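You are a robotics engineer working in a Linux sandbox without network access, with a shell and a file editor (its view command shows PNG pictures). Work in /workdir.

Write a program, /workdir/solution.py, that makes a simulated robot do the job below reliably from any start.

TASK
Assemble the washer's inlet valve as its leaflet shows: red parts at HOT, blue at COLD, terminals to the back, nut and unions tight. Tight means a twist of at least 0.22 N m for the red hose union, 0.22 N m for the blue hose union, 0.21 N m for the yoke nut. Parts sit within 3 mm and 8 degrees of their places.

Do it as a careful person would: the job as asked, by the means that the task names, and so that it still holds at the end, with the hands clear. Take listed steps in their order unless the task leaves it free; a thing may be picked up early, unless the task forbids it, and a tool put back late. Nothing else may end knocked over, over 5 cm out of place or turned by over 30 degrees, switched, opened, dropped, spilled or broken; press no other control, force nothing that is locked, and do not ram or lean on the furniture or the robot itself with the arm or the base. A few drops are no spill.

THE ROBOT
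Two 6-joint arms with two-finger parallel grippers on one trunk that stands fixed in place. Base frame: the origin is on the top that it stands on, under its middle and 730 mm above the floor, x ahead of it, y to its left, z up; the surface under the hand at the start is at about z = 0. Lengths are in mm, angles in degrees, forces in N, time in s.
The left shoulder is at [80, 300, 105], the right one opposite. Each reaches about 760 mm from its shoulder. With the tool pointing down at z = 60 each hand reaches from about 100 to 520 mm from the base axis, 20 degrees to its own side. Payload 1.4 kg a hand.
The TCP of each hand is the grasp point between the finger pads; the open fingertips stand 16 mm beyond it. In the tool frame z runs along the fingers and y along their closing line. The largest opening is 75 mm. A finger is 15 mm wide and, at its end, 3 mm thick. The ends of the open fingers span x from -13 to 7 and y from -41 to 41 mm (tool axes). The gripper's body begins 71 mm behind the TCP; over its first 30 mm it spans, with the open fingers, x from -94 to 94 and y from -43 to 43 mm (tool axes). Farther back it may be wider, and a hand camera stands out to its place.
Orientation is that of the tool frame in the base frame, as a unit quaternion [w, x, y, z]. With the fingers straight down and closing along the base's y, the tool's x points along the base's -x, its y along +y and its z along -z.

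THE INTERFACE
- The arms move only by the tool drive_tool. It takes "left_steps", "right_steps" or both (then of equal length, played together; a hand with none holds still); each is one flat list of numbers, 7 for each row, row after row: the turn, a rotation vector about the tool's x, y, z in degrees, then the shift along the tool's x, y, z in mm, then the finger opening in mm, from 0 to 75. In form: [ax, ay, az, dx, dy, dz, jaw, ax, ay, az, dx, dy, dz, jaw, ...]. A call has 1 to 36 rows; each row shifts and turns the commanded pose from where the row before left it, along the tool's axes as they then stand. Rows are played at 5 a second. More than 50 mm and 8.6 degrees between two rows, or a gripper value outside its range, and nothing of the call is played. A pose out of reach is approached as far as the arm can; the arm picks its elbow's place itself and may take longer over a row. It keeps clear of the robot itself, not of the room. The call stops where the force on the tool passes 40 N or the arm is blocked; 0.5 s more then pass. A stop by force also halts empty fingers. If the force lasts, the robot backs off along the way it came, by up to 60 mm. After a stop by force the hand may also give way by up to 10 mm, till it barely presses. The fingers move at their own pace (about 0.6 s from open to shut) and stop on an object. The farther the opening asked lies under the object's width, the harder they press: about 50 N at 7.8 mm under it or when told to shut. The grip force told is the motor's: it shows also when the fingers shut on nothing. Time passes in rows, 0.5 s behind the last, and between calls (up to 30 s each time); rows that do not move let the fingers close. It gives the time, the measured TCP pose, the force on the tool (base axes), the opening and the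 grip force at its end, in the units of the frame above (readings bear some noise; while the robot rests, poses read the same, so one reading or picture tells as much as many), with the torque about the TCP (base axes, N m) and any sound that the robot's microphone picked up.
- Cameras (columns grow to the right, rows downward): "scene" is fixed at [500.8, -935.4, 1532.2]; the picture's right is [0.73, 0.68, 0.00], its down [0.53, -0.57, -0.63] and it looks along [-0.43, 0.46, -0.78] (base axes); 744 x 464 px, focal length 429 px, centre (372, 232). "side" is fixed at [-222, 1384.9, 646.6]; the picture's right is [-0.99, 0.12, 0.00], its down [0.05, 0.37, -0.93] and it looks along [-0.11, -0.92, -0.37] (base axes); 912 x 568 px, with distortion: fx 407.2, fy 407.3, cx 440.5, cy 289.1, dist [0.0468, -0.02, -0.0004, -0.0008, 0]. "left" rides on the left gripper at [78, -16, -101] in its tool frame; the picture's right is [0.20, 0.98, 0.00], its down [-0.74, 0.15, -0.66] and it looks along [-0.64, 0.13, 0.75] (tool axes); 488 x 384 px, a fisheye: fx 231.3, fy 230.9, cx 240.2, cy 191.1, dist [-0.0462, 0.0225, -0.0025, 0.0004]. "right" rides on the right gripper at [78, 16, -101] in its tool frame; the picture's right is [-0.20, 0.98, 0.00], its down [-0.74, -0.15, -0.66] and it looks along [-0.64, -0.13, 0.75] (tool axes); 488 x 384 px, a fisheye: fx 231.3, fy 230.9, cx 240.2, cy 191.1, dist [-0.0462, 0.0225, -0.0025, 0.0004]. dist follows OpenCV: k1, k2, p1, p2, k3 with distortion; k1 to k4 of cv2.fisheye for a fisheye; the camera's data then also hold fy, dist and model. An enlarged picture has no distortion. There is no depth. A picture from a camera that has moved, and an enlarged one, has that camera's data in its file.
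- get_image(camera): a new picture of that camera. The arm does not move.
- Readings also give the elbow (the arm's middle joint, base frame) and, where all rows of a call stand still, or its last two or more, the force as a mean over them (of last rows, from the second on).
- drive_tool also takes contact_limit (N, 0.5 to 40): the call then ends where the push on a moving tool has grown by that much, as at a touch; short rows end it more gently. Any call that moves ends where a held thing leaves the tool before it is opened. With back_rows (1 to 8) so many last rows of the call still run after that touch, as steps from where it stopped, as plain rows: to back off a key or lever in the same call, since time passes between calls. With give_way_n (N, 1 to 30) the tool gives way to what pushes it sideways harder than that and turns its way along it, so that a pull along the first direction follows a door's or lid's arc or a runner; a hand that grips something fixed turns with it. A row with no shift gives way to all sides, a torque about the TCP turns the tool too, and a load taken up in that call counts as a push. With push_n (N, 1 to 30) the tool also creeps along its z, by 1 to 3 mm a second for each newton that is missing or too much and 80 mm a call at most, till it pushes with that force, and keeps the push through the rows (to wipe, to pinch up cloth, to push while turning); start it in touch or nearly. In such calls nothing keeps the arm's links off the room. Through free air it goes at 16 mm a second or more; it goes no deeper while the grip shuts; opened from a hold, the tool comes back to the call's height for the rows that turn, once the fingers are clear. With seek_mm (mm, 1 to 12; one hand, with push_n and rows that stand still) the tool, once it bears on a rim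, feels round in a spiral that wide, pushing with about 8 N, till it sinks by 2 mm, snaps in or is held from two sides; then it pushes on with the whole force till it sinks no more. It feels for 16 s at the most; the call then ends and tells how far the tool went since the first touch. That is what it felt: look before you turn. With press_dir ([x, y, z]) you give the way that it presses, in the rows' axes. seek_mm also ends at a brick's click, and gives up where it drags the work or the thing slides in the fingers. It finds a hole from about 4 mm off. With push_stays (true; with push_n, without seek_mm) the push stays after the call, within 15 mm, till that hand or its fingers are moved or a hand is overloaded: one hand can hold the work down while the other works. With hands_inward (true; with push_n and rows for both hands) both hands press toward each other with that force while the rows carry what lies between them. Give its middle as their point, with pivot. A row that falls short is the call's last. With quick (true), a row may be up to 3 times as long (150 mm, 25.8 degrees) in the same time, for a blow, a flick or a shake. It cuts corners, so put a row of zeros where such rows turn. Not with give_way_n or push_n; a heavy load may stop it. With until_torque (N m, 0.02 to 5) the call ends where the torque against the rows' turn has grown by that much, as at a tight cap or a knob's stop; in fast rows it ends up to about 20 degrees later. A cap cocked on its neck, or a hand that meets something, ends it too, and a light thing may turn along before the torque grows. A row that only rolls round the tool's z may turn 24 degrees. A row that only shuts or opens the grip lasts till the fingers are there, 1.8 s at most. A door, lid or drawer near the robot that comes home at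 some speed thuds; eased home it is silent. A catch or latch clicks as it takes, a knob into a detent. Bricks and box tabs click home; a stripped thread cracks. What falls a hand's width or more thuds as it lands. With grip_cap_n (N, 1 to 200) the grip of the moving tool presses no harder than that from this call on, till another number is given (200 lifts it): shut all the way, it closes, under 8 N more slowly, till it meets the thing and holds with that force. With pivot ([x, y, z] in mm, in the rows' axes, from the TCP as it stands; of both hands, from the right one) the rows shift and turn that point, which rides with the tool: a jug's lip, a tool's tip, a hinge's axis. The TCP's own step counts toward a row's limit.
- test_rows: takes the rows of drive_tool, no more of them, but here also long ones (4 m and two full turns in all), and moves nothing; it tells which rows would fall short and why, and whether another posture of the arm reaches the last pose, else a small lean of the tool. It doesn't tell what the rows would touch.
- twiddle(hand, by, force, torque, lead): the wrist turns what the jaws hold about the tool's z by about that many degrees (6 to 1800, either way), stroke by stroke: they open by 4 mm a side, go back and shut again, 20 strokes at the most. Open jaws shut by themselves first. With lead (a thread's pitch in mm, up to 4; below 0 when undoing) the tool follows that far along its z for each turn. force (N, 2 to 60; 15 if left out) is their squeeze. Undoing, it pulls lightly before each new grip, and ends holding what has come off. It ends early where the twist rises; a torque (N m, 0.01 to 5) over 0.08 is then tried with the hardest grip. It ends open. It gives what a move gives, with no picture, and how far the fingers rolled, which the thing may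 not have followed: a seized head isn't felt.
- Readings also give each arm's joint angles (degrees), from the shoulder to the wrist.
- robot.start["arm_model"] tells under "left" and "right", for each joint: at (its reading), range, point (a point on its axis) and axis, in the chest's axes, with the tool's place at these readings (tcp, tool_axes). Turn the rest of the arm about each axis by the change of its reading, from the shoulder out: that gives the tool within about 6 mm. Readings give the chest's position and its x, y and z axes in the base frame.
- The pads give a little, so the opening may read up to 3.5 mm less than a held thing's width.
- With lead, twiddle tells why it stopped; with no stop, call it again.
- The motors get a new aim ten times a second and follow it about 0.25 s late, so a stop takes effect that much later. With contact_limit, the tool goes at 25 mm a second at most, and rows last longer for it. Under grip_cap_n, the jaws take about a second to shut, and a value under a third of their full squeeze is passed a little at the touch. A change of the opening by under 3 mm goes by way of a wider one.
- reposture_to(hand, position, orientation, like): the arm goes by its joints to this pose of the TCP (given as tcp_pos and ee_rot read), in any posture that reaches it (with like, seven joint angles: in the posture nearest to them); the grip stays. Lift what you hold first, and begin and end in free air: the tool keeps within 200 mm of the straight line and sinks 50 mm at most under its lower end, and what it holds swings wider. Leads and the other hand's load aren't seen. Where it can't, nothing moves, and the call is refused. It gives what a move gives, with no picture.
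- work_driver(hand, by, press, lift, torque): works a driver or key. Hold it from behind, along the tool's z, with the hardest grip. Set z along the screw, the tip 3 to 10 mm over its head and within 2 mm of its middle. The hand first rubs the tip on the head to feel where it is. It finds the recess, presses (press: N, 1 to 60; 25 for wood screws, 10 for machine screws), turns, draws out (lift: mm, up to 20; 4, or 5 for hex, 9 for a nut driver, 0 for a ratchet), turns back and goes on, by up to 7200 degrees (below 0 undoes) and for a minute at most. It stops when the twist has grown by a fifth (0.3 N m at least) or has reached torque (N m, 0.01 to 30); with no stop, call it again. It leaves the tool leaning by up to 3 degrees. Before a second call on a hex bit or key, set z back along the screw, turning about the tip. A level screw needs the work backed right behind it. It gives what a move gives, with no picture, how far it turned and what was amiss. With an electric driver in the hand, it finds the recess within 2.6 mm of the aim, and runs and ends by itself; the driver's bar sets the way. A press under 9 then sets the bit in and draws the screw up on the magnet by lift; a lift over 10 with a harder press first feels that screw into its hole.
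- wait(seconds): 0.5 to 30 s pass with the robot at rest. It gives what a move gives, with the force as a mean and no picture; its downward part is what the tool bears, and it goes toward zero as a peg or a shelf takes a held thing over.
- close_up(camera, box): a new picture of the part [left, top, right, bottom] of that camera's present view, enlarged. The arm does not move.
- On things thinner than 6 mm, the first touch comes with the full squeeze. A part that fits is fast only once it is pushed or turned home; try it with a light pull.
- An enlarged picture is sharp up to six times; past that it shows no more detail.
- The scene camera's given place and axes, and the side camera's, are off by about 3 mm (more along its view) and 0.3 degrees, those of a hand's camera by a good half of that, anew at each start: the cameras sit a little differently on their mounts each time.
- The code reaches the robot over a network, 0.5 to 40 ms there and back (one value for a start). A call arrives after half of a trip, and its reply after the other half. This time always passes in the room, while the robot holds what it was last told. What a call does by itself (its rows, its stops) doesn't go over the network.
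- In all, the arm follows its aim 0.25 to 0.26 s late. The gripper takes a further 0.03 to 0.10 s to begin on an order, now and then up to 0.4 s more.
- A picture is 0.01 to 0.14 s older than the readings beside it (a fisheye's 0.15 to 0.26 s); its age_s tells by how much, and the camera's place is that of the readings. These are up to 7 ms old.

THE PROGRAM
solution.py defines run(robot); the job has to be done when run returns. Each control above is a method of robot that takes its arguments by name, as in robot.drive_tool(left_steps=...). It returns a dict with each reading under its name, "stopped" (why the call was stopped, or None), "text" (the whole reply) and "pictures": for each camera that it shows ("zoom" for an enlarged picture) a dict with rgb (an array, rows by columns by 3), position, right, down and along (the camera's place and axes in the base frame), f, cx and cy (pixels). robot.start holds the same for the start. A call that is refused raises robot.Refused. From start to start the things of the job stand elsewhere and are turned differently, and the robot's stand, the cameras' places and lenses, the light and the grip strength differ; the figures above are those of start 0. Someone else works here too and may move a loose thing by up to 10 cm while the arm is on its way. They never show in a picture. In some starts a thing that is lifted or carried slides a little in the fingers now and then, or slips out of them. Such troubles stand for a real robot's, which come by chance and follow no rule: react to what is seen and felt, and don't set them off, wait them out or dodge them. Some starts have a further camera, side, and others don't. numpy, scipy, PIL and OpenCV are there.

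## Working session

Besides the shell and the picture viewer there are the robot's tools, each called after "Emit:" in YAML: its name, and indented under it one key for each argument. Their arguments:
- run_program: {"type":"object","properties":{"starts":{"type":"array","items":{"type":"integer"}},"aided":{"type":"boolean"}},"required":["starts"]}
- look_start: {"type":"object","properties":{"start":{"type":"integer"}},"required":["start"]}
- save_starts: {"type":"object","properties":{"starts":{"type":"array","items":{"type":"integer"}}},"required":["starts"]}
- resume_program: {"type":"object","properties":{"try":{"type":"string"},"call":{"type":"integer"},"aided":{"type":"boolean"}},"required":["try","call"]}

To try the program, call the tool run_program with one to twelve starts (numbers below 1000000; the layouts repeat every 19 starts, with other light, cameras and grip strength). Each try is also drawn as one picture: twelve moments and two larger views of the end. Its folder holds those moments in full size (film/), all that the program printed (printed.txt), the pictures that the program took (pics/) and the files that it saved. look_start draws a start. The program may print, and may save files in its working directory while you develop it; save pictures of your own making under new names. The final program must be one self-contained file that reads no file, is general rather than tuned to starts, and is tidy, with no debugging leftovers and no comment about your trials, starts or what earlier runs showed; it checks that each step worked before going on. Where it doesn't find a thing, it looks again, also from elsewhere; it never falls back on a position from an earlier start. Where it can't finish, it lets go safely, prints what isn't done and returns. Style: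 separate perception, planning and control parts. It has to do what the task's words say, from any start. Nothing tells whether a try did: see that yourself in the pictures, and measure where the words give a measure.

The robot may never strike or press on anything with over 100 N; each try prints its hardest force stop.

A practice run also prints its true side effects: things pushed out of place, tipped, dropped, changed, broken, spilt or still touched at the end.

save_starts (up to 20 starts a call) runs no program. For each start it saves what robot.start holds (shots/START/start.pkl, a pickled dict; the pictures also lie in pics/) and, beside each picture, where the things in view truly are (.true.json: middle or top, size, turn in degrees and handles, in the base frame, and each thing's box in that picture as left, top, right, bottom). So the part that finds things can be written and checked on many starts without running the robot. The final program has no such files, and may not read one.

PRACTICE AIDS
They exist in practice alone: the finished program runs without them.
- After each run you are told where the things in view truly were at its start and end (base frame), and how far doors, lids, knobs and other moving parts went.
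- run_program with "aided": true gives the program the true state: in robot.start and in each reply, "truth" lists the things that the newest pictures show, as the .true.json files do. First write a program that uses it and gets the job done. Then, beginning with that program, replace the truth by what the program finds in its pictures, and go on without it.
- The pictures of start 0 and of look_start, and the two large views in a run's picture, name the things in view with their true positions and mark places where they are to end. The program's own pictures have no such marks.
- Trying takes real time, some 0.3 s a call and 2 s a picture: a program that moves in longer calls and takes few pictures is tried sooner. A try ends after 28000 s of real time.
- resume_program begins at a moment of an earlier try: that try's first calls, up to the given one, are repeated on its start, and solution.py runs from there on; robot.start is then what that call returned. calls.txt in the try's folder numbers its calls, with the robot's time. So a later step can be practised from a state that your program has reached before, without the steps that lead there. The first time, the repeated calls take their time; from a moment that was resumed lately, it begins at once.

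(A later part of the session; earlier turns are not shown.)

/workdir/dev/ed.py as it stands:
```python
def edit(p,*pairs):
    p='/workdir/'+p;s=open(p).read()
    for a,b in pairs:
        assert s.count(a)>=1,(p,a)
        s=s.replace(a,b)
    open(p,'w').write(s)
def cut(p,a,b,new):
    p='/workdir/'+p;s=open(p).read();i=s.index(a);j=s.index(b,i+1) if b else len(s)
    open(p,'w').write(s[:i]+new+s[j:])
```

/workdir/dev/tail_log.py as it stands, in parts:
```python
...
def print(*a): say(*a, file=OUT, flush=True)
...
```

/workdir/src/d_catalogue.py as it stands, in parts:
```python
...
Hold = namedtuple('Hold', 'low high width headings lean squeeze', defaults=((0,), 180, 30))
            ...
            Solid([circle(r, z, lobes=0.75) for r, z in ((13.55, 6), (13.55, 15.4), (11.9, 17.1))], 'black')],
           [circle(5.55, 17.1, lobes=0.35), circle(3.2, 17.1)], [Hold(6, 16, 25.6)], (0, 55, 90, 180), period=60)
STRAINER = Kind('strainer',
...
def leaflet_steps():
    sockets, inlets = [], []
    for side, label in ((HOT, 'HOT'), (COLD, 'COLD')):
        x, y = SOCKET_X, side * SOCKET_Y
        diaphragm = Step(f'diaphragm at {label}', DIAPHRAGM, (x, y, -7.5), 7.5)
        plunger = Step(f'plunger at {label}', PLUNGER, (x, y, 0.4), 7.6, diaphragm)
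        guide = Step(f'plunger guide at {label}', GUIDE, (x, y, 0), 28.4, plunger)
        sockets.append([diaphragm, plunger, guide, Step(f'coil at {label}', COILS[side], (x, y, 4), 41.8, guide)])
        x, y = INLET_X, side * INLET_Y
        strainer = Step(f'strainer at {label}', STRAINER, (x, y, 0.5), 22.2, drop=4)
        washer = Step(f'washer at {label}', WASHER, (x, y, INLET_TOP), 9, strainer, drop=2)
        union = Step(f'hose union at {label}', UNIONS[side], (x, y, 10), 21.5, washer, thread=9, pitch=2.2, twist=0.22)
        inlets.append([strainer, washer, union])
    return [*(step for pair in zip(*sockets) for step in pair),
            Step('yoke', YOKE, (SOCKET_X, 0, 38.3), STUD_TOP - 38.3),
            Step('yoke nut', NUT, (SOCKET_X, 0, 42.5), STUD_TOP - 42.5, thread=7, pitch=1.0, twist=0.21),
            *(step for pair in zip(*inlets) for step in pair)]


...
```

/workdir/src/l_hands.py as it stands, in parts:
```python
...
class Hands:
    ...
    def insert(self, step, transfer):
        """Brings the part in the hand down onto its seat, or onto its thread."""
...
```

```bash
cd /workdir; python3 - <<'E'
import pickle,json
for s in (12,4,5,16):
    L=pickle.load(open(f'runs/026_start{s}/log.pkl','rb'))['log']
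    out=[]
    for i,e in enumerate(L):
        for t in e['truth'] or []:
            if t['name']=='yoke nut' and t['centre'][2]>90 and e['tag'] in('screw','install','insert') and len([x for x in e['things'] if x[2] is not None])<10: out.append((i,e['call'],t['yaw'],t['foot_top_z'][0]))
    print(s,out[::2])
    out=[]
    for i,e in enumerate(L):
        for t in e['truth'] or []:
            if t['name']=='red hose union' and t['centre'][2]>70 and e['tag'] in('screw','install','insert'): out.append((i,t['yaw'],t['foot_top_z'][0]))
    print(s,out[::2])
E
```

```text
12 [(208, 434, 45.0, 117.0), (210, 442, 45.0, 96.0), (212, 447, -75.0, 96.0), (214, 466, -71.0, 95.0), (216, 485, -66.0, 94.0), (218, 506, -59.0, 93.0), (220, 524, -57.0, 92.0), (222, 543, -57.0, 91.0), (224, 576, -53.0, 90.0), (226, 605, -78.0, 90.0)]
12 [(279, 131.0, 87.0), (281, 132.0, 67.0), (283, 12.0, 66.0), (285, 15.0, 64.0), (287, 20.0, 62.0), (289, 117.0, 60.0), (293, 117.0, 60.0), (295, 117.0, 60.0), (299, 117.0, 60.0), (301, 115.0, 60.0), (305, 115.0, 60.0), (307, 113.0, 60.0), (311, 113.0, 60.0), (313, 112.0, 60.0), (317, 112.0, 60.0), (319, 111.0, 60.0), (323, 111.0, 60.0), (325, 111.0, 60.0), (329, 111.0, 60.0), (331, 110.0, 60.0)]
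4 [(190, 444, -1.0, 118.0), (192, 452, 0.0, 96.0), (194, 457, -120.0, 96.0), (196, 473, -116.0, 95.0), (198, 494, -111.0, 94.0), (200, 512, -106.0, 93.0), (202, 535, -104.0, 92.0), (204, 558, -102.0, 91.0), (206, 589, -98.0, 90.0), (208, 620, -145.0, 90.0)]
4 [(260, 150.0, 86.0), (262, 150.0, 67.0), (264, -29.0, 65.0), (266, 153.0, 62.0), (268, 133.0, 60.0), (272, 133.0, 60.0), (274, 132.0, 60.0), (278, 132.0, 60.0), (280, 130.0, 60.0), (284, 130.0, 60.0), (286, 129.0, 60.0), (290, 129.0, 60.0), (292, 129.0, 60.0), (296, 129.0, 60.0), (300, 129.0, 60.0), (302, 128.0, 60.0), (306, 128.0, 60.0), (308, 128.0, 60.0)]
5 [(211, 485, -60.0, 119.0), (213, 493, -60.0, 96.0), (215, 498, -180.0, 96.0), (217, 516, -176.0, 95.0), (219, 539, -173.0, 94.0), (221, 561, -168.0, 93.0), (223, 580, -164.0, 92.0), (225, 601, -163.0, 91.0), (227, 628, -158.0, 90.0), (229, 662, 162.0, 90.0)]
5 [(281, -81.0, 91.0), (283, -81.0, 67.0), (285, 160.0, 66.0), (287, 165.0, 64.0), (289, 168.0, 62.0), (291, -96.0, 60.0), (295, -96.0, 60.0), (297, -99.0, 60.0), (301, -99.0, 60.0), (303, -100.0, 60.0), (307, -100.0, 60.0), (309, -101.0, 60.0), (313, -101.0, 60.0), (315, -102.0, 60.0), (319, -102.0, 60.0), (321, -103.0, 60.0), (325, -103.0, 60.0), (327, -104.0, 60.0), (331, -104.0, 60.0), (333, -105.0, 60.0)]
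16 [(183, 401, -2.0, 116.0), (185, 409, -2.0, 96.0), (187, 414, -122.0, 96.0), (189, 433, -120.0, 95.0), (191, 453, -120.0, 94.0), (193, 470, -120.0, 93.0), (195, 487, -118.0, 92.0), (197, 509, -116.0, 91.0), (199, 542, -100.0, 90.0), (201, 577, -133.0, 90.0)]
16 [(255, -70.0, 87.0), (257, -70.0, 67.0), (259, 170.0, 66.0), (261, 172.0, 64.0), (263, 177.0, 61.0), (265, -85.0, 60.0), (269, -85.0, 60.0), (271, -87.0, 60.0), (275, -87.0, 60.0), (277, -89.0, 60.0), (281, -89.0, 60.0), (283, -90.0, 60.0), (287, -90.0, 60.0), (289, -91.0, 60.0), (293, -91.0, 60.0), (295, -91.0, 60.0), (299, -91.0, 60.0), (301, -92.0, 60.0), (305, -92.0, 60.0), (307, -93.0, 60.0)]
```

```bash
cd /workdir; cat src/e_pictures.py src/f_finding.py
```

```text
# =============================================================================
# Perception: views, and fitting a shape to the edges in them
# =============================================================================

class Lens:
    """Projects between a camera's own frame and its pixels."""

    def __init__(self, f, centre, k=None):
        self.f, self.centre, self.k, self.fisheye = np.array(f), np.array(centre), k, k is not None

    @classmethod
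    def of(cls, picture):
        f, centre = [picture['f'], picture.get('fy', picture['f'])], np.array([picture['cx'], picture['cy']])
        return cls(f, centre - 0.5, picture['dist']) if picture.get('model') == 'fisheye' else cls(f, centre - 0.2)

    def _bent(self, theta):
        return theta * np.polyval(np.r_[self.k[::-1], 1.0], theta ** 2)

    def project(self, points):
        xy, z = points[..., :2], points[..., 2:]
        if not self.fisheye:
            return self.centre + self.f * xy / np.maximum(z, 1e-3)
        return self.centre + self.f * unit(xy) * self._bent(np.arctan2(norm(xy)[..., None], z))

    def rays(self, pixels):
        xy = (np.asarray(pixels, float) - self.centre) / self.f
        if not self.fisheye:
            return unit(np.concatenate([xy, np.ones_like(xy[..., :1])], -1))
        theta = r = norm(xy)[..., None]
        for _ in range(8):
            theta = theta + r - self._bent(theta)
        return np.concatenate([unit(xy) * np.sin(theta), np.cos(theta)], -1)


def lab_colours(rgb):
    return cv2.cvtColor(rgb.astype(np.float32) / 255, cv2.COLOR_RGB2Lab)


def colour_gradients(lab, blur):
    """The x and y gradients of lightness and of the two colour channels."""
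    smooth = np.dstack([cv2.GaussianBlur(lab[..., 0], (0, 0), blur),
                        cv2.GaussianBlur(lab[..., 1:], (0, 0), max(blur, 1.2))])
    return [cv2.Sobel(smooth, cv2.CV_32F, dx, 1 - dx, scale=0.125) for dx in (1, 0)]


def clarity(gradient):
    """How clear an edge is, from 0 to 1."""
    return gradient ** 2 / (gradient ** 2 + 1)


class View:
    """A picture, where its camera stood, and the (shape, pose) pairs that may block its sight."""

    def __init__(self, rgb, lens, camera, blockers, valid):
        self.rgb, self.lens, self.camera, self.blockers = rgb, lens, camera, blockers
        self.valid = cv2.erode(np.uint8(valid), np.ones((5, 5)), borderValue=0)
        self._gradients = {}

    @classmethod
    def whole(cls, picture, camera, blockers):
        """The view of a fisheye picture; its corners are dark."""
        lens, (rows, columns) = Lens.of(picture), np.indices(picture['rgb'].shape[:2])
        return cls(picture['rgb'], lens, camera, blockers, np.hypot(columns - lens.centre[0], rows - lens.centre[1]) < 236)

    @classmethod
    def enlarged(cls, picture, camera, blockers):
        """The view of an enlarged picture, as if the camera had been turned towards its middle."""
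        return cls(picture['rgb'], Lens.of(picture), camera, blockers, np.ones(picture['rgb'].shape[:2])).straightened()

    def straightened(self):
        height, width = self.valid.shape
        pixels = np.float32([[0, 0], [width, 0], [width, height], [0, height]])
        corners = self.lens.rays(pixels)
        R = swing(UP, unit(corners.sum(0)))
        flat = Lens([1, 1], [0, 0]).project(corners @ R)
        f = np.sqrt(height * width / cv2.contourArea(np.float32(flat)))
        lens, size = Lens([f, f], -f * flat.min(0)), np.int32(f * np.ptp(flat, axis=0))
        warp = cv2.getPerspectiveTransform(pixels, np.float32(lens.project(corners @ R)))
        rgb = cv2.warpPerspective(self.rgb, warp, size, flags=cv2.INTER_CUBIC, borderMode=cv2.BORDER_REPLICATE)
        return View(rgb, lens, self.camera @ pose(R=R), self.blockers, cv2.warpPerspective(self.valid, warp, size))

    @property
    def eye(self):
        return self.camera[:3, 3]

    def behind(self, blockers):
        view = copy(self)
        view.blockers = self.blockers + blockers
        return view

    def project(self, points):
        return self.lens.project(apply(inverse(self.camera), points))

    def rays(self, pixels):
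        return rotate(self.camera, self.lens.rays(pixels))

    def on_level(self, pixels, z):
        rays = self.rays(pixels)
        return self.eye + rays * (z - self.eye[2]) / np.minimum(rays[..., 2:], -1e-3)

    def scale(self, point):
        """Pixels per mm at a point."""
        return self.lens.f[0] / norm(point - self.eye)

    def shows(self, points):
        pixels = np.clip(np.round(self.project(points)), 0, np.array(self.valid.shape[::-1]) - 1).astype(int)
        seen = (self.valid[pixels[:, 1], pixels[:, 0]] > 0) & ((points - self.eye) @ self.camera[:3, 2] > 10)
        for shape, T in self.blockers:
            back = inverse(T)
            seen[seen] = ~shape.hides(apply(back, self.eye), apply(back, points[seen]))
        return seen

    def outline(self, shape, T, spacing):
        """The visible edges of a shape: points, their pixels, normals there, and lengths in pixels."""
        points, tangents, lengths = shape.edges(apply(inverse(T), self.eye), spacing)
        points, tangents = apply(T, points), rotate(T, tangents)
        seen = self.shows(points)
        pixels = self.project(points[seen])
        along = (self.project(points[seen] + 0.01 * tangents[seen]) - pixels) / 0.01
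        return points[seen], pixels, unit(along) @ [[0, 1], [-1, 0]], norm(along) * lengths[seen]

    def edges_across(self, pixels, normals, reach):
        """Along each normal: where edges lie, and how clear each is, from 0 to 1."""
        blur = 0.7 if reach < 5 else 1.2
        if blur not in self._gradients:
            self._gradients[blur] = colour_gradients(lab_colours(self.rgb), blur)
        step = np.clip(reach / 10, 0.25, 1.0)
        offsets = np.arange(-2 * reach, 2 * reach + step, step)
        x, y = np.float32(pixels.T[..., None] + offsets * normals.T[..., None])
        gx, gy = (cv2.remap(g, x, y, cv2.INTER_CUBIC) for g in self._gradients[blur])
        nx, ny = np.float32(normals.T[..., None, None])
        across = norm(gx * nx + gy * ny) * cv2.remap(self.valid, x, y, cv2.INTER_NEAREST)
        strength = np.maximum(across - norm(gy * nx - gx * ny), 0)[:, 1:-1]
        before, here, after = across[:, :-2], across[:, 1:-1], across[:, 2:]
        peak = (here > before) & (here >= after)
        places = offsets[1:-1] + peak * step * (before - after) / np.minimum(2 * (before + after - 2 * here), -1e-6)
        return places, peak * clarity(strength)


class EdgeSearch:
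    """The edges of one view that lie near a shape's outline, and how a step of the shape moves that."""

    def __init__(self, view, shape, T, reach):
        scale = view.scale(apply(T, shape.middle))
        self.reach = np.clip(reach * scale, 2.0, 24.0)
        self.points, pixels, normals, lengths = view.outline(shape, T, max(8 / scale, shape.radius / 40))
        self.weights = np.minimum(lengths / 8, 1)
        moved = view.project(self.points[:, None] + 0.01 * np.eye(3)) - pixels[:, None]
        slopes = np.sum(moved * normals[:, None], 2) / 0.01
        self.jacobian = np.c_[slopes, np.radians(np.cross(self.points - T[:3, 3], slopes))]
        if len(pixels):
            self.places, self.clarity = view.edges_across(pixels, normals, self.reach)

    def pull(self, step, narrowing):
        """Where the edges draw each outline point after a step, how firmly, and how well it lies on one."""
        spread = max(self.reach * narrowing, 0.6)
        shares = self.clarity * np.exp(-0.5 * ((self.places - (self.jacobian @ step)[:, None]) / spread) ** 2)
        total = shares.sum(1)
        firmness = self.weights * total / (total + 0.15) / spread ** 2
        return (shares * self.places).sum(1) / (total + 1e-9), firmness, shares.max(1)


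class Fit:
    """The pose at which a shape best lies on the edges in some views.

    doubt is the covariance of the guess; reaches tell how far edges are sought, pass by pass.
    score is the share of the outline that lies on edges; information is the inverse covariance.
    """

    def __init__(self, shape, guess, views, doubt, reaches=(2.0, 1.0, 0.5, 0.3), start=None):
        self.pose, self.score = guess if start is None else start, 0.0
        self.information = prior = np.linalg.inv(doubt)
        for reach in reaches:
            searches = [EdgeSearch(view, shape, self.pose, reach) for view in views]
            searches = [search for search in searches if search.weights.sum() > 3]
            if not searches:
                self.score = 0.0
                return
            J, step = np.vstack([search.jacobian for search in searches]), np.zeros(6)
            held_back = prior @ difference(guess, self.pose)
            for narrowing in np.geomspace(1, 0.25, 7):
                targets, firmness, matches = np.hstack([search.pull(step, narrowing) for search in searches])
                self.information = (J.T * firmness) @ J + prior
                step = np.linalg.solve(self.information, (J.T * firmness) @ targets + held_back)
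            self.pose = nudged(self.pose, step)
            self.score = np.average(matches, weights=np.hstack([search.weights for search in searches]))


def doubt(shift, angle, axes=np.eye(3)):
    """The covariance of a pose from its standard deviations along and about some axes."""
    basis = np.kron(np.eye(2), axes[:3, :3])
    return basis @ np.diag(np.r_[np.broadcast_to(shift, 3), np.broadcast_to(angle, 3)] ** 2.0) @ basis.T


# =============================================================================
# Perception: finding things
# =============================================================================

def camera_mount(picture, read_tool, opening):
    """The camera's pose in the tool frame, set right by where it sees the fingers."""
    axes = Rotation.from_matrix(np.column_stack([picture[key] for key in ('right', 'down', 'along')])).as_matrix()
    told = inverse(read_tool) @ pose(picture['position'], axes)
    fit = Fit(fingers(opening), np.eye(4), [View.whole(picture, told, [])], doubt(3, 0.1), (2.5, 1.5, 1, 0.7))
    return inverse(fit.pose) @ told if fit.score > 0.3 else told


CONVINCING = 0.54

# Each paint as the logarithms of its red and of its blue over its green.
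PAINTS = {'wood': (0.24, -0.33), 'grey': (0.03, -0.03), 'yellow': (0.2, -0.66), 'orange': (0.62, -0.54),
          'red': (0.85, -0.2), 'blue': (-0.3, 0.4)}


class Clues:
    """A view's edges by direction, and its paints, on a grid of cells; known outlines are left out."""

    CELL, RIM, DIRECTIONS = 0.7, 95, np.arange(0, 180, 15)

    def __init__(self, view, point, known=()):
        self.view, self.cell = view, self.CELL * view.scale(point)
        rgb, valid = (cv2.resize(image, None, fx=1 / self.cell, fy=1 / self.cell, interpolation=cv2.INTER_AREA)
                      for image in (view.rgb, view.valid))
        gx, gy = colour_gradients(lab_colours(rgb), 0.7)
        across = np.float32([norm(gx * cos(a) + gy * sin(a)) for a in self.DIRECTIONS])
        self.size, counted = np.array(valid.shape[::-1]), np.array([valid] * len(across))
        for shape, T in known:
            _, pixels, normals, _ = view.outline(shape, T, 1.5)
            for cell, direction in zip(self.cells(pixels).tolist(), self.directions(normals)):
                for k in range(direction - 2, direction + 3):
                    cv2.circle(counted[k % len(counted)], cell, 5, 0, -1)
        self.edges = clarity(np.maximum(across - 1.5 * np.roll(across, 6, 0), 0)) * counted
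        logs, brightness = np.log(cv2.GaussianBlur(rgb, (0, 0), 0.7) + 6.0), rgb.max(-1)
        nearest = norm((logs[..., ::2] - logs[..., 1:2])[:, :, None] - list(PAINTS.values())).argmin(-1)
        self.paints = {name: nearest == k for k, name in enumerate(PAINTS)}
        grey, dark = self.paints['grey'], brightness < 0.6 * np.percentile(brightness, 75)
        self.paints.update(black=dark, grey=grey & (brightness > 0.4 * np.percentile(brightness, 75)), steel=grey & (brightness > 40))
        layers = [*enumerate(self.edges - 0.25 * counted), *((name, (mask - 0.7) * valid) for name, mask in self.paints.items())]
        self.layers = {key: np.pad(np.float32(layer), self.RIM) for key, layer in layers}

    def cells(self, pixels):
        return np.clip((pixels + 0.5) / self.cell, 0, self.size - 1).astype(int)

    def directions(self, normals):
        return np.round(heading(normals) / 15).astype(int) % len(self.DIRECTIONS)

    def patches(self, shape, T):
        """Cells, paints and areas of a shape's visible skin. Steel mirrors its surroundings unless it faces up."""
        points, normals, paints = shape.skin
        eye = apply(inverse(T), self.view.eye)
        facing = np.sum(normals * unit(eye - points), 1)
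        seen = (facing > 0.3) & ((paints != 'steel') | (rotate(T, normals)[:, 2] > 0.8))
        seen[seen] = ~shape.hides(eye, points[seen]) & self.view.shows(apply(T, points[seen]))
        return self.cells(self.view.project(apply(T, points[seen]))), paints[seen], facing[seen] * PATCH ** 2

    def likeness(self, kind, T):
        """The share of a part's main paint that shows where it should."""
        cells, paints, areas = self.patches(kind.shape, T)
        areas = areas * (paints == kind.paint)
        return self.paints[kind.paint][cells[:, 1], cells[:, 0]] @ areas / max(areas.sum(), 1)

    def painted_area(self, paint, point, radius):
        (x, y), (rows, columns) = self.cells(self.view.project(point)), np.indices(self.size[::-1])
        return self.paints[paint][np.hypot(columns - x, rows - y) < radius / self.CELL].sum() * self.CELL ** 2

    def slide(self, shape, T, reach):
        """The evidence for a shape at its best place on the same level within reach, and its pose there."""
        view, reach = self.view, min(int(reach / self.CELL), self.RIM)
        _, pixels, normals, lengths = view.outline(shape, T, 2.5)
        cells, paints, areas = self.patches(shape, T)
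        total = np.zeros((2 * reach + 1, 2 * reach + 1), np.float32)
        for (x, y), key, weight in zip(np.vstack([self.cells(pixels), cells]) + self.RIM, [*self.directions(normals), *paints],
                                       np.float32(np.r_[lengths / self.cell * self.CELL, 0.1 * areas])):
            total += weight * self.layers[key][y - reach:y + reach + 1, x - reach:x + reach + 1]
        middle, (row, column) = apply(T, shape.middle), np.unravel_index(total.argmax(), total.shape)
        place = view.on_level(view.project(middle) + self.cell * np.array([column - reach, row - reach]), middle[2])
        return total.max(), shifted(T, place - middle)

    def busy_pixels(self):
        """Pixels round which edges run in more than one direction, the busiest first."""
        sums = np.array([cv2.GaussianBlur(np.maximum(layer - 0.3, 0), (0, 0), 5 / self.CELL) for layer in np.float32(self.edges)])
        busy = sums.sum(0) - np.abs(np.tensordot(np.exp(2j * np.radians(self.DIRECTIONS)), sums, 1))
        rows, columns = np.nonzero((busy > 0.22) & (busy == cv2.dilate(busy, np.ones((21, 21)))))
        return (np.c_[columns, rows][np.argsort(-busy[rows, columns])] + 0.5) * self.cell - 0.5


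def best_fit(shape, guess, views, covariance, enough, reaches=(2, 1, 0.5, 0.3)):
    """A fit from the guess; unless that scores enough, also from the likeliest poses within the doubt."""
    best = Fit(shape, guess, views, covariance, reaches)
    reach, scatter = 3 * np.sqrt(np.diag(covariance)[:3].max()), RANDOM.multivariate_normal(np.zeros(6), covariance, 30)
    for view in views:
        if best.score < enough:
            clues = Clues(view, apply(guess, shape.middle))
            slid = [clues.slide(shape, T, reach) for T in [guess, *nudged(guess, scatter)]]
            for _, start in slid[:1] + sorted(slid[1:], key=lambda found: -found[0])[:4]:
                fit = Fit(shape, guess, views, covariance, reaches, start)
                best = fit if fit.score > best.score + 0.02 else best
    return best


def unexplained(view, point, bench):
    """Points round which a view shows more than the fixtures would, the most striking first."""
    pixels = Clues(view, point, [(VALVE, bench.valve), (BOARD, bench.board), (RESTS, bench.board)]).busy_pixels()
    pixels = pixels[view.behind([(LEAFLET, bench.board), (STAND, np.eye(4))]).shows(view.on_level(pixels, 0))]
    high, low = view.on_level(pixels, VALVE_TOP + 8), view.on_level(pixels, BOARD_TOP + 10)
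    return np.where((bench.ground.height(high) >= VALVE_TOP)[:, None], high, low)


def attitudes(kind, tilts):
    """Poses of a part that cover all its looks at some tilts, each with its lowest point at height 0."""
    spins = np.arange(0, kind.period, min(15, 400 / kind.shape.radius) if kind.period > 15 else 15)
    poses = pose(R=np.array([turn('z', a) @ turn('x', tilt) @ turn('z', b) for tilt in tilts
                             for a in np.linspace(0, 360, int(sin(tilt) * 20) + 1, endpoint=False)
                             for b in (range(0, kind.period, 90) if tilt == 90 else spins - a)]))
    return raised(poses, -apply(poses, kind.shape.vertices)[..., 2].min(1))


def supported(kind, T, level, ground):
    """Whether there is ground at this level under a part's lowest points."""
    vertices = apply(T, kind.shape.vertices)
    foot = vertices[vertices[:, 2] < vertices[:, 2].min() + 1]
    return level in ground.heights_near(foot.mean(0), 3 + 0.7 * norm(foot - foot.mean(0)).max())


def guesses(clues, kind, point, ground, standing):
    """The likeliest poses of a part near a point: standing, or else lying or leaning on a ledge."""
    view, shape, found = clues.view, kind.shape, []
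    reach = 8 + 0.9 * shape.radius
    levels = ground.heights_near(point, reach + 15) & {0, BOARD_TOP, REST_TOP, VALVE_TOP}
    for level in levels:
        leans = [lean for lean in (20, 42) if level < max(levels) and sin(lean) * shape.radius < 20]
        tilts = [0] if standing else [*kind.rests[1:], *leans]
        for T in raised(attitudes(kind, tilts), level) if tilts else []:
            middle = apply(T, shape.middle)
            evidence, T = clues.slide(shape, shifted(T, view.on_level(view.project(point), middle[2]) - middle), reach)
            if supported(kind, T, level, ground):
                found.append((evidence, T))
    return [T for _, T in sorted(found, key=lambda guess: -guess[0])[:4]]


def recognise(view, point, kinds, bench, known, hints=(), leeway=10):
    """The part that best accounts for what a view shows near a point, beside the known shapes; or None."""
    clues = Clues(view.behind(known), point, known + [(VALVE, bench.valve), (BOARD, bench.board)])
    kinds = [kind for kind in kinds
             if clues.painted_area(kind.paint, point, kind.shape.radius + 10) > 0.15 * kind.shape.radius ** 2]

    def at_point(kind, T):
        return norm(view.project(apply(T, kind.cloud)) - view.project(point)).min() < leeway * view.scale(point)

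    best, most = None, 0
    for standing in (True, False):
        for kind in kinds:
            shape = kind.shape
            for T in [*(T for T in hints if standing), *guesses(clues, kind, point, bench.ground, standing)]:
                level = tilt(T) < 3
                fit = Fit(shape, T, [clues.view], doubt((3, 3, 1), (0.3, 0.3, 8) if level else 4), (2, 1, 0.6, 0.4))
                evidence, trust = clues.slide(shape, fit.pose, 0)[0], fit.score - (0 if level else 0.12)
                if (fit.score > 0.4 and evidence > (2 if level else 25) + 0.05 * shape.radius ** 2 and evidence * trust > most
                        and clues.likeness(kind, fit.pose) > np.clip(1 - fit.score, 0.35, 0.55) and at_point(kind, fit.pose)):
                    best, most = Thing(kind, fit.pose, trust), evidence * trust
        if best and best.trust > CONVINCING:
            break
    return best


def blobs(mask, least):
    count, _, stats, middles = cv2.connectedComponentsWithStats(np.uint8(mask))
    return middles[1:][stats[1:, cv2.CC_STAT_AREA] >= least]


def find_valve(view):
    """Fits the valve wherever a red and a blue patch lie as far apart as the rings of its inlets."""
    r, g, b = np.moveaxis(cv2.GaussianBlur(view.rgb, (0, 0), 0.8) + 1.0, 2, 0)
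    reds = view.on_level(blobs((r > 2.0 * g) & (r > 45), 15), VALVE_TOP)
    blues = view.on_level(blobs((b > 1.7 * r) & (b > 45), 15), VALVE_TOP)
    best = None
    for red in reds:
        for blue in blues[np.abs(norm(blues - red) - 2 * INLET_Y) < 25]:
            guess = pose((red + blue) / 2, turn('z', heading(red - blue) - 90)) @ pose([-INLET_X, 0, 0])
            fit = best_fit(VALVE, guess, [view], doubt((12, 12, 8), 4), 0.7, (6, 3, 1.5, 1))
            best = fit if best is None or fit.score > best.score else best
    return best if best is not None and best.score > 0.5 else None
```

```bash
cd /workdir; cat src/c_robot_model.py src/h_planning.py src/i_transfers.py
```

```text
# =============================================================================
# Models: the robot
# =============================================================================

SIDES = {'left': 1, 'right': -1}
SHOULDER_OUT, SHOULDER_Z, ELBOW_ZERO = 20.0, 105.0, 13.75
LINKS = np.array([264.0, 252.25, 74.0])
WRIST_TO_TCP = np.array([44.0, 0.0, 166.3])
JOINT_LIMITS = np.array([[-148, 148], [-88, 118], [28, 175], [-88, 88], [-88, 88], [-118, 118]])
WIDE_OPEN = 75.0

# Cross-sections of a finger in the tool frame: z, its span in x, its span beyond half the opening.
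FINGER = [(-48.0, (-70.8, 7.2), (3.0, 22.6)), (-38.4, (-53.3, 7.2), (2.5, 18.6)),
          (-11.4, (-28.5, 7.0), (0.66, 7.5)), (15.6, (-5.2, 6.8), (-0.06, 2.83))]
FINGERTIP, FINGERTIP_HALF_WIDTH = np.array([0.8, 0.0, 15.6]), 6.0
PALM = Shape([box((-76, -14), (-58, 58), (-72, -48)), box((-94, -2), (-46, 46), (-200, -68))])
CAMERAS = {side: Shape([box((56, 100), (-22 - 16 * side, 22 - 16 * side), (-125, -79)), box((0, 70), (-20, 20), (-150, -105))])
           for side in SIDES.values()}
STAND = Shape([lathe([(56, 0), (56, 250)])]
              + [solid for y in (300, -300) for solid in (box((24, 96), (y - 100, y + 100), (0, 4)),
                                                          lathe([(42, 0), (42, 60), (56, 60), (56, 150)], x=60, y=y))])


def arm_base(side):
    return np.array([60.0, 300.0 * side, 0.0])


def link_slopes(q):
    return np.cumsum(q[..., 1:4], -1) - [0, ELBOW_ZERO, 0]


def joint_points(side, q):
    """The shoulder, the elbow, the end of the forearm and the middle of the wrist."""
    slopes = link_slopes(q)
    links = np.stack([LINKS * sin(slopes), 0 * slopes, LINKS * cos(slopes)], -1)
    points = np.cumsum(np.insert(links, 0, [SHOULDER_OUT, 0, SHOULDER_Z], -2), -2)
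    return apply(pose(arm_base(side), turn('z', q[..., 0])), points)


def forward(side, q):
    R = turn('z', q[..., 0]) @ turn('y', link_slopes(q)[..., 2]) @ turn('x', q[..., 4]) @ turn('z', q[..., 5])
    return pose(joint_points(side, q)[..., 3, :] + R @ WRIST_TO_TCP, R)


def joints(side, T):
    """The joint angles for a tool pose; out of reach, the elbow comes out past its limit."""
    wrist = T[..., :3, 3] - rotate(T, WRIST_TO_TCP) - arm_base(side)
    swivel = heading(wrist)
    R = turn('z', -swivel) @ T[..., :3, :3]
    slope = arctan(R[..., 0, 2], R[..., 2, 2]) % 360
    out = norm(wrist[..., :2]) - SHOULDER_OUT - LINKS[2] * sin(slope)
    up = wrist[..., 2] - SHOULDER_Z - LINKS[2] * cos(slope)
    upper, fore = LINKS[:2]
    bend = np.degrees(np.arccos(np.clip((out ** 2 + up ** 2 - upper ** 2 - fore ** 2) / (2 * upper * fore), -1, 1)))
    shoulder = arctan(out, up) - arctan(fore * sin(bend), upper + fore * cos(bend))
    return np.stack([swivel, shoulder, bend + ELBOW_ZERO, slope - shoulder - bend - ELBOW_ZERO,
                     arctan(-R[..., 1, 2], norm(R[..., 1, :2])), arctan(R[..., 1, 0], R[..., 1, 1])], -1)


def joint_room(q):
    """How far the joints are from the nearest limit."""
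    return np.minimum(q - JOINT_LIMITS[:, 0], JOINT_LIMITS[:, 1] - q).min(-1)


def within_limits(q):
    return np.clip(q, JOINT_LIMITS[:, 0] + 2, JOINT_LIMITS[:, 1] - 2)


def weight_torques(q):
    """Roughly what the arm's own weight puts on each joint, in N m."""
    slopes = link_slopes(q)
    levers = LINKS * sin(slopes) / 1000
    wrist = 10 * (levers[..., 2] + 0.056 * sin(slopes[..., 2]) * cos(q[..., 4]))
    elbow = wrist + 18 * levers[..., 1]
    sideways = 0.56 * cos(slopes[..., 2]) * sin(q[..., 4])
    return np.stack([0 * wrist, elbow + 28 * levers[..., 0], elbow, wrist, sideways, 0 * wrist], -1)


def links(side, q):
    points = joint_points(side, q)
    return Shape([rod(a, b, 40) for a, b in zip(points, points[1:])])


def fingers(opening, margin=0.0):
    return Shape([Solid([rounded(np.ptp(xs) / 2 + margin, np.ptp(ys) / 2 + margin, 0, z + margin,
                                 np.mean(xs), side * (opening / 2 + np.mean(ys))) for z, xs, ys in FINGER])
                  for side in (1, -1)])


# =============================================================================
# Planning: free space
# =============================================================================

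TALLEST_LOOSE = 62.0


@lru_cache(maxsize=None)
def hand_clouds(side, opening):
    """Points on the fingers, and on the rest of the hand with its camera."""
    tips = fingers(opening)
    near, far = tips.cloud(2.5), tips.cloud(6)
    return (np.vstack([tips.vertices, near[near[:, 2] > 2], far]),
            np.vstack([PALM.vertices, PALM.cloud(12), CAMERAS[side].vertices, CAMERAS[side].cloud(10)]))


def hand_clearance(relief, side, tools, opening, headroom=np.inf):
    tips, body = hand_clouds(side, round(opening))
    return np.minimum(relief.clearance(tools, tips, headroom), 1.5 * relief.clearance(tools, body) - 4)


def between(a, b, count):
    return a + np.linspace(0, 1, count + 1)[1:, None] * (b - a)


def plan_route(arm, goal, relief):
    """Joint readings to pass through on the way to a goal, over all loose parts but no higher than needed; or None."""
    best, least = None, np.inf
    ends = np.array([arm.q, goal])
    tools = arm.tool_at(ends)
    load = np.vstack([fingers(arm.jaw).vertices, arm.load_cloud()])
    lowest = apply(tools, load)[..., 2].min(1)
    for height in (0, *(TALLEST_LOOSE + np.array([8, 25, 45, 70, 100, 140]))):
        lifts = np.maximum(height - lowest, 0)
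        above = within_limits(arm.readings_for(raised(tools, lifts)))
        stops = [ends[0], *above[lifts > 1], ends[1]]
        path = arm.tool_at(np.vstack([between(a, b, int(np.abs(b - a).max() / 1.5) + 3) for a, b in zip(stops, stops[1:])]))
        room = np.minimum(hand_clearance(relief, arm.side, path, arm.jaw), relief.clearance(path, load))
        under_way = norm(path[:, None, :2, 3] - tools[:, :2, 3]).min(1) > 20
        room[under_way & ((room < 3) | (apply(path, load)[..., 2].min(1) < TALLEST_LOOSE))] = -1
        cost = norm(np.diff(path[:, :3, 3], axis=0)) @ (1 + np.maximum(18 - room[1:], 0) ** 2 / 10)
        if room.min() >= min(room[0], 0) and room[under_way].min(initial=0) >= 0 and cost < least:
            best, least = stops[1:], cost
    return best


def lookouts(arm, point, distances, rolls, leans, cants=(0,)):
    """Tool poses whose camera has a point in the free part of its picture."""
    distance, roll, lean, cant = grid(distances, rolls, leans, cants)
    R = hand_axes(heading(point - arm_base(arm.side)) + roll, lean, cant)
    sight = arm.mount[:3, 3] + np.outer(distance, unit([-0.33, 0.1 * arm.side, 0.94]))
    return pose(point - rotate(R, sight), R)


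def usable(arm, tools, relief, margin=12):
    """Which tool poses are within reach and clear of everything."""
    good = (joint_room(arm.readings_for(tools)) > 3) & (tools[:, 2, 3] > TALLEST_LOOSE + 35)
    if good.any():
        good[good] = hand_clearance(relief, arm.side, tools[good], arm.jaw) >= margin
    return good


def watch_post(arm, valve, relief):
    """A tool pose from which an arm sees the seats from its own side and leaves the valve to the other."""
    distance, bearing, rise, yaw, lean, cant = grid([300, 340, 380, 420], [50, 60], [30, 38], range(-10, 60, 10),
                                                    [0, 15, 30], [-20, 0, 20])
    eyes = apply(valve, distance[:, None] * np.c_[-cos(bearing) * cos(rise), arm.side * sin(bearing) * cos(rise), sin(rise)])
    R = hand_axes(heading(valve[:3, 0]) - arm.side * yaw, lean, cant)
    tools = pose(eyes - rotate(R, arm.mount[:3, 3]), R)
    seats = apply(valve, np.column_stack(grid([-55, 55], [-70, 0, 70], [0, 70])))
    hand = apply(inverse(valve) @ tools, np.vstack([PALM.vertices, fingers(arm.jaw).vertices]))
    apart = (arm.side * hand[..., 1]).min(1)
    good = usable(arm, tools, relief, 18) & arm.sees(tools, seats).all(1) & (apart > 175)
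    cost = distance - 0.5 * np.minimum(apart, 220) + 0.3 * np.abs(cant) - bearing + rise
    return tools[np.argmin(np.where(good, cost, np.inf))] if good.any() else None


def hover(arm, tool):
    """A tool pose over another one with the fingers over all loose parts, as far as the arm reaches."""
    lowest = apply(tool, fingers(WIDE_OPEN).vertices)[:, 2].min()
    return arm.tool_at(within_limits(arm.readings_for(backed_off(tool, max(TALLEST_LOOSE + 8 - lowest, 35)))))


def varied(arm, tools, count):
    """So many of the tool poses, as unlike each other in posture as can be, in the order of a short tour."""
    q = arm.readings_for(tools)
    chosen = [np.argmin(norm(q - arm.q))]
    while len(chosen) < min(count, len(q)):
        chosen.append(np.argmax(norm(q[:, None] - q[chosen]).min(1)))
    tour = [chosen.pop(0)]
    while chosen:
        tour.append(chosen.pop(np.argmin(norm(q[chosen] - q[tour[-1]]))))
    return tools[tour]


def search_points(bench, margin):
    """Points on and round the board at which parts may lie within reach."""
    x, y = grid(np.arange(-205 - margin, 126 + margin, 20.0), np.arange(-380 - margin, 381 + margin, 20.0))
    points = apply(bench.board, np.c_[x, y, np.zeros(len(x))])
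    points[:, 2] = bench.ground.height(points) + 10.0
    reach = np.min([norm(points - arm_base(side)) for side in SIDES.values()], 0)
    return points[(points[:, 0] > 90) & (points[:, 2] < VALVE_TOP + 15) & (reach > 75) & (reach < 610)]


def in_plain_view(eyes, points):
    """Which points are near enough to each eye, and seen steeply enough."""
    rays = eyes[..., None, :] - points
    return (norm(rays) < 430) & (angle_between(rays, UP) < 42)


def plan_look(arm, points, worth, relief, blockers):
    """The tool pose from which the camera sees the greatest worth of points, and that worth."""
    bearing, out, height, lean, roll = grid(range(-60, 46, 15), [120, 200, 280, 360, 440], [130, 190, 250],
                                            [-10, 10, 30], [-80, -40, 0, 40, 80])
    bearing, out, roll = (bearing + RANDOM.uniform(-7, 7)) * arm.side, out + RANDOM.uniform(-30, 30), roll + RANDOM.uniform(-20, 20)
    tools = pose(arm_base(arm.side) + np.c_[out * cos(bearing), out * sin(bearing), height],
                 turn('z', bearing) @ turn('y', -lean) @ turn('z', roll) @ DOWN)
    tools = tools[(np.abs(tools[:, 1, 3]) < 520) & (tools[:, 0, 3] > 130)]
    tools = tools[usable(arm, tools, relief, 18)]
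    eyes, q = (tools @ arm.mount)[:, :3, 3], arm.readings_for(tools)
    seen = in_plain_view(eyes, points)
    ease = np.exp(-np.abs(q - arm.q).max(1) / 400)
    rough = np.argsort(-(seen @ worth) * ease)[:150]
    seen = seen[rough] & arm.sees(tools[rough], points)
    best, most = None, 0.0
    for k in np.argsort(-(seen @ worth) * ease[rough])[:12]:
        i = rough[k]
        view = View.whole(arm.first_picture, tools[i] @ arm.mount, blockers + [(links(arm.side, q[i]), np.eye(4))])
        gain = worth[seen[k]] @ view.shows(points[seen[k]]) * ease[i]
        if gain > most:
            best, most = tools[i], gain
    return best, most


# =============================================================================
# Planning: which arm takes a part how, and where to
# =============================================================================

JAW_PLAY, STROKE_PLAY = 7.0, 18.0
SPINS = np.arange(0, 360, 15)

# grip: the tool's pose in the part's frame; goal: the part's seat if final, else a pose on the board;
# stroke: how far a threaded part can be turned from there in one go.
Transfer = namedtuple('Transfer', 'arm hold grip goal final stroke', defaults=(0,))


def backed_off(tools, distance):
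    """Tool poses drawn up along the planes of their finger pads."""
    closing = tools[..., :3, 1]
    return shifted(tools, distance * unit(UP - closing * closing[..., 2:]))


def efforts(arm, kind, tools, relief, lift, play=JAW_PLAY):
    """How awkward it is to hold a part at these tool poses, one row for each grip, and to rise from there."""
    lean = 180 - tilt(tools)
    good = (lean < 48) & (np.abs(tools[..., 2, 1]) < sin(30))
    room, clearance = np.zeros(good.shape), np.zeros(good.shape)
    room[good] = joint_room(arm.readings_for(np.array([tools[good], backed_off(tools[good], lift)]))).min(0)
    for hold in set(kind.holds):
        chosen = (room > 2) & np.array([other is hold for other in kind.holds])[:, None]
        if chosen.any():
            clearance[chosen] = hand_clearance(relief, arm.side, tools[chosen], hold.width + play, headroom=-0.5)
    with np.errstate(divide='ignore'):
        return 20 / np.maximum(room - 2, 0) + 6 / np.maximum(clearance - 0.5, 0) + (lean / 20) ** 2


def seating(arm, step, seat, relief):
    """For each grip: the least effort at the seat, the part's spin there, and the stroke for a thread."""
    kind, lift = step.kind, step.entry - step.drop + 10
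    spins = SPINS if step.twist else SPINS[SPINS % kind.period == 0]
    tools = raised(seat, step.drop) @ spin(spins) @ kind.grips[:, None]
    costs = efforts(arm, kind, tools, relief, lift, STROKE_PLAY if step.twist else JAW_PLAY)
    if not step.twist:
        return costs.min(1), spins[costs.argmin(1)], np.zeros(len(costs))
    strokes = np.array([60, 120, 180])
    costs = np.hstack([np.max([np.roll(costs, k, 1) for k in range(stroke // 15 + 1)], 0) + 720 / stroke for stroke in strokes])
    best = costs.argmin(1)
    return costs.min(1) - 6, spins[best % len(spins)], strokes[best // len(spins)]


def free_spots(bench, relief, count):
    """Poses on bare board that both arms reach, with the most room around them."""
    x, y = grid(np.arange(-190, 0, 6.0), np.arange(-260, 261, 6.0))
    points = apply(bench.board, np.c_[x, y, np.full(len(x), BOARD_TOP - VALVE_TOP)])
    bare = np.uint8(relief.levels[0] == BOARD_TOP)
    room = cv2.distanceTransform(bare, cv2.DIST_L2, 3)[relief.cells(points)]
    reach = np.max([norm(points - arm_base(side)) for side in SIDES.values()], 0)
    merit, spots = np.minimum(room, 45) - 0.1 * np.maximum(reach - 400, 0), []
    for _ in range(count):
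        spots.append(points[np.argmax(merit)])
        merit[norm(points - spots[-1]) < 50] = -np.inf
    return pose(np.array(spots))


def set_downs(kind, grips):
    """For each grip, the most upright pose in which the hand can put a part on a level, and its tilt."""
    lean = arctan(grips[:, 2, 0], -grips[:, 2, 2])
    tipped = np.sign(lean) * np.maximum(np.abs(lean) - 35, 0)
    poses = pose(R=rotation(grips[:, :3, 1] * -tipped[:, None]))
    return raised(poses, -apply(poses, kind.shape.vertices)[..., 2].min(1)), np.abs(tipped)


def plan_transfer(arms, bench, part, step, relief, mishaps, favourite):
    """The easiest way to a part's seat, or else to a spot on the board from which there is one.

    The favourite arm is preferred, and after each mishap other grips are.
    """
    kind, seat = part.kind, bench.seat(step)
    alike = SPINS[SPINS % kind.period == 0]
    picks = {arm: efforts(arm, kind, part.pose @ spin(alike) @ kind.grips[:, None], relief, 40) for arm in arms}
    seatings = {arm: seating(arm, step, seat, relief) for arm in arms}
    options = []

    def offer(arm, costs, goals, final):
        whim = np.random.default_rng([mishaps, arms.index(arm)]).random(len(costs))
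        costs = costs + picks[arm].min(1) + 2 * mishaps * whim - 5 * (arm is favourite)
        i = np.argmin(costs)
        picked = spin(alike[picks[arm][i].argmin()])
        options.append((costs[i], Transfer(arm, kind.holds[i], picked @ kind.grips[i], goals[i] @ inverse(picked),
                                           final, seatings[arm][2][i])))

    for arm in arms:
        offer(arm, seatings[arm][0], seat @ spin(seatings[arm][1]), True)
    if min(cost + 5 * (transfer.arm is favourite) for cost, transfer in options) > 10:
        poses, tipped = set_downs(kind, kind.grips)
        toppling = 4 + (tipped / kind.tipping) ** 2 * 30 + 20 * (tipped > 0.8 * kind.tipping)
        toppling[tipped > max(tilt(part.pose) - 30, 0)] = np.inf
        for spot in free_spots(bench, relief, 2):
            stands = spot @ spin(SPINS)
            onward = np.min([efforts(arm, kind, stands @ kind.grips[:, None], relief, 40) + seatings[arm][0][:, None]
                             for arm in arms], (0, 1))
            onward = np.tile(onward.reshape(len(alike), -1).min(0), len(alike))
            for arm in arms:
                costs = efforts(arm, kind, stands @ (poses @ kind.grips)[:, None], relief, 20) + onward
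                offer(arm, costs.min(1) + toppling, stands[costs.argmin(1)] @ poses, False)
    cost, transfer = min(options, key=lambda option: option[0])
    return transfer if np.isfinite(cost) else None


def plan_set_down(arm, bench, relief):
    """A tool pose that puts the part in the hand on bare board, or None."""
    grip = inverse(arm.load_pose)
    tools = (free_spots(bench, relief, 3)[:, None] @ spin(SPINS) @ set_downs(arm.load.kind, grip[None])[0] @ grip).reshape(-1, 4, 4)
    good = joint_room(arm.readings_for(np.array([tools, raised(tools, 20)]))).min(0) > 2
    good &= hand_clearance(relief, arm.side, tools, arm.opening + JAW_PLAY, headroom=-2) >= 2
    return tools[np.argmin(np.where(good, norm(arm.readings_for(tools) - arm.q), np.inf))] if good.any() else None


def roomy_opening(arm, tool, width, relief):
    """The widest of some openings round a part that leaves the fingers clear of its neighbours."""
    for play in (28, 20, 13):
        if hand_clearance(relief, arm.side, tool[None], width + play + 6, headroom=-0.5)[0] > 0:
            return width + play
    return width + JAW_PLAY
```

```bash
cd /workdir; python3 - <<'E'
import sys; sys.path.insert(0,'dev')
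from ed import edit
edit('src/d_catalogue.py',
 ("(x, y, 10), 21.5, washer, thread=9, pitch=2.2","(x, y, 12.7), 18.8, washer, thread=6.5, pitch=2.2"),
 ("[Hold(6, 16, 25.6)]","[Hold(6, 16, 25.6, squeeze=45)]"))
edit('src/f_finding.py',("count, _, stats, middles = cv2.connectedComponentsWithStats(np.uint8(mask))","stats, middles = cv2.connectedComponentsWithStats(np.uint8(mask))[2:]"))
E
for s in 4 5 12 16; do echo START $s; grep -n -B6 "^[a-z].*: \(it\|there\|the\)" runs/026_start$s/out.txt | grep -v "anchor" | awk '/hose union/{exit} {print}' | cut -c1-170 ; done
```

```text
START 4
146-    recognise 102 [ 514. -236.   27.] ('plunger', array([ 538.9, -245. ,   51.4]), 94, 0.41) 0.8s
147-    recognise 103 [ 511. -231.   22.] None 9.2s
148-    recognise 104 [ 481. -224.   22.] None 3.8s
149-   plan right staging at [ 539. -245.   51.] tilt 94 lean 75 stroke 0.0 [  6.  28.  84.  41. -18. -80.] [ 15.   3. 135.  38. -37.  89.]
150-   plan right staging at [ 539. -245.   51.] tilt 94 lean 75 stroke 0.0 [  6.  28.  84.  41. -18. -80.] [ 15.   3. 135.  38. -37.  89.]
151-    recognise 105 [ 538. -259.   50.] None 1.7s
152:plunger at COLD: it is not where it was
--
773-     swivel -2.5 -> -3.0 twist 0.51 F [ 1.7  1.  12.8] M [-0.32  0.43  0.5 ] w 35.1 ff 31.7 [ 1.27 -2.5   0.56]
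774-     swivel -2.5 -> -2.4 twist 0.5 F [ 0.9 -0.8  8.6] M [-0.34  0.35  0.5 ] w 35.3 ff 32.4 [ 1.32 -2.97  0.79]
775-     swivel -2.5 -> -2.7 twist 0.51 F [-0.7 -2.5  8.4] M [-0.28  0.32  0.52] w 35.3 ff 32.9 [ 1.44 -3.69  0.23]
START 5
299-    fit insert plunger guide [157, 156] 0.74 [ 0.08  0.02 -0.07  0.03  0.05  0.  ]
300-     line insert [ 0.07 -0.53 -4.56 -0.14  0.06 -0.17] F [-4.3 -4.5  0.6] M [ 0.01 -0.09  0.01] w 21.8 ff 31.8
301-     line insert [ 0.14  0.25 -2.   -0.32  0.28  0.19] F [-3.9 -4.6 -1. ] M [ 0.06 -0.04 -0.01] w 21.8 ff 31.6
302-      [334] stopped: touch
303-     line insert [-0.58 -0.68 12.83  0.26 -0.45 -0.14] F [-4.2 -3.9 -1.1] M [-0.01  0.    0.01] w 21.8 ff 31.3
304-     press [-0.21 -0.01 -0.78] F [-0.7  0.2  6.8] M [ 0.01 -0.05  0.01] w 21.8 ff 31.1
305:plunger guide at COLD: it does not go in
--
828-     swivel -2.5 -> -2.6 twist 0.5 F [-1.5 -0.9 11.8] M [0.05 0.06 0.5 ] w 34.9 ff 32.4 [2.64 0.73 1.54]
829-     swivel -2.5 -> -3.4 twist 0.4 F [ 0.3 -1.   9.8] M [0.12 0.04 0.4 ] w 34.6 ff 31.8 [3.75 0.77 1.4 ]
831-    fit install valve [292] 0.43 [ 1.91  1.32 -0.1   0.53  0.23  0.95]
START 12
243-    fit install plunger guide [146, 145] 0.7 [-0.31 -1.25  0.35  0.05 -0.32 -0.26]
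244-   seated at [-0.31 -1.25  0.35 -0.12 -0.31 59.72]
245-    TRUE [('plunger guide', [400.0, 60.0, 71.0], -139.0, 0, [48.0, 94.0]), ('plunger guide', [399.0, -21.0, 71.0], 47.0, 0, [48.0, 94.0])]
246-== coil at HOT call 284 t 418.7 real 712 cpu 186 pics 147
247-   plan right final at [ 454. -242.   11.] tilt 0 lean 30 stroke 0.0 [ 14.  18. 102.  38.  24.  50.] [52. 37. 65. 57. 23. 48.]
248-    recognise 147 [ 460. -247.   28.] None 13.1s
249:coil at HOT: it is not where it was
--
351-    fit install coil yoke [184, 183] 0.61 [ 0.81 -0.43  0.32  0.05 -0.44 -0.07]
352-   seated at [  0.81  -0.43   0.32  -0.68  -0.08 179.92]
353-    TRUE [('coil yoke', [400.0, 20.0, 89.0], -90.0, 0, [87.0, 91.0])]
354-== yoke nut call 395 t 597.4 real 935 cpu 249 pics 185
355:yoke nut: there is no way to take it
--
770-     swivel -2.5 -> -2.8 twist 0.49 F [-2.  -4.2  5.4] M [0.04 0.05 0.48] w 34.8 ff 34.1 [-1.13  2.22  3.04]
771-     swivel -2.5 -> -3.0 twist 0.41 F [-0.8 -2.4  8.9] M [-0.01  0.06  0.4 ] w 34.8 ff 32.7 [-1.51  2.34  2.52]
773-    fit install valve [290] 0.46 [-1.87  1.69  0.22 -0.37 -0.26  0.05]
START 16
84-    TRUE [('diaphragm', [449.0, 60.0, 48.0], -71.0, 0, [40.0, 56.0]), ('valve body', [422.0, 20.0, 60.0], -90.0, 0, [12.0, 109.0])]
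85-== diaphragm at COLD call 133 t 207.8 real 370 cpu 117 pics 84
86-   plan right final at [ 582. -306.    1.] tilt 0 lean 25 stroke 0.0 [-2. 45. 65. 45. -2. -3.] [ 32.  37.  69.  56. -17. -39.]
87-    recognise 84 [ 582. -306.    8.] ('diaphragm', array([ 581.2, -310.3,    0.9]), 0, 0.84) 0.2s
88-   plan right final at [ 581. -310.    1.] tilt 0 lean 25 stroke 0.0 [-2. 45. 65. 46. -2. -3.] [ 33.  37.  68.  56. -18. -39.]
89-    fit pick diaphragm [85] 0.03 [ 1.1   0.63 -0.33 -0.06  0.37 -0.95]
90:diaphragm at COLD: it is not where it was
--
97-    fit pick diaphragm [89] 0.58 [-2.   -1.46  1.58  0.19  0.13 -1.36]
98-     line pick [ 0.05  1.68  0.11  0.14 -0.08  0.  ] F [ 7.5 -1.8  0.6] M [0.03 0.04 0.03] w 44.1 ff 0.0
99-     line pick [-0.65  0.67  0.21  0.17 -0.11 -0.11] F [ 6.1 -0.5 -0.5] M [ 0.04 -0.01 -0.01] w 44.1 ff 0.1
100-     line pick [-0.05 -0.03  0.21  0.17 -0.22 -0.11] F [-1.2  0.4 -0.5] M [-0.01 -0.01  0.01] w 44.1 ff 0.0
101-     shut F [-1.8  0.9  0.2] M [ 0.03  0.   -0.01] w 14.7 ff 26.3
102-    fit check_load diaphragm [90] 0.73 [ 2.27 -0.48 -0.14 -1.02 -0.52 -0.33]
103:diaphragm at COLD: there is no clear way
--
301-    fit install blue coil [168, 167] 0.69 [ 1.24  0.25  0.53  0.26 -0.3   0.21]
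302-   seated at [ 1.24  0.25  0.53  0.26 -0.3   0.86]
303-    TRUE [('blue coil', [458.0, -20.0, 69.0], -89.0, 0, [52.0, 87.0]), ('valve body', [422.0, 20.0, 60.0], -90.0, 0, [12.0, 109.0])]
304-== yoke call 354 t 487.1 real 794 cpu 179 pics 169
305:yoke: there is no way to take it
--
735-     swivel -2.5 -> -2.6 twist 0.66 F [-2.3 -1.7  9.9] M [0.18 0.08 0.66] w 34.6 ff 27.2 [ 4.96 -0.31  0.15]
736-     swivel -2.5 -> -2.0 twist 0.74 F [-2.  -1.5  8.8] M [0.24 0.14 0.74] w 34.6 ff 28.9 [ 5.28 -0.64  0.2 ]
738-    fit install valve [266] 0.48 [ 1.71  0.63  0.22  0.23  0.3  -0.04]
```

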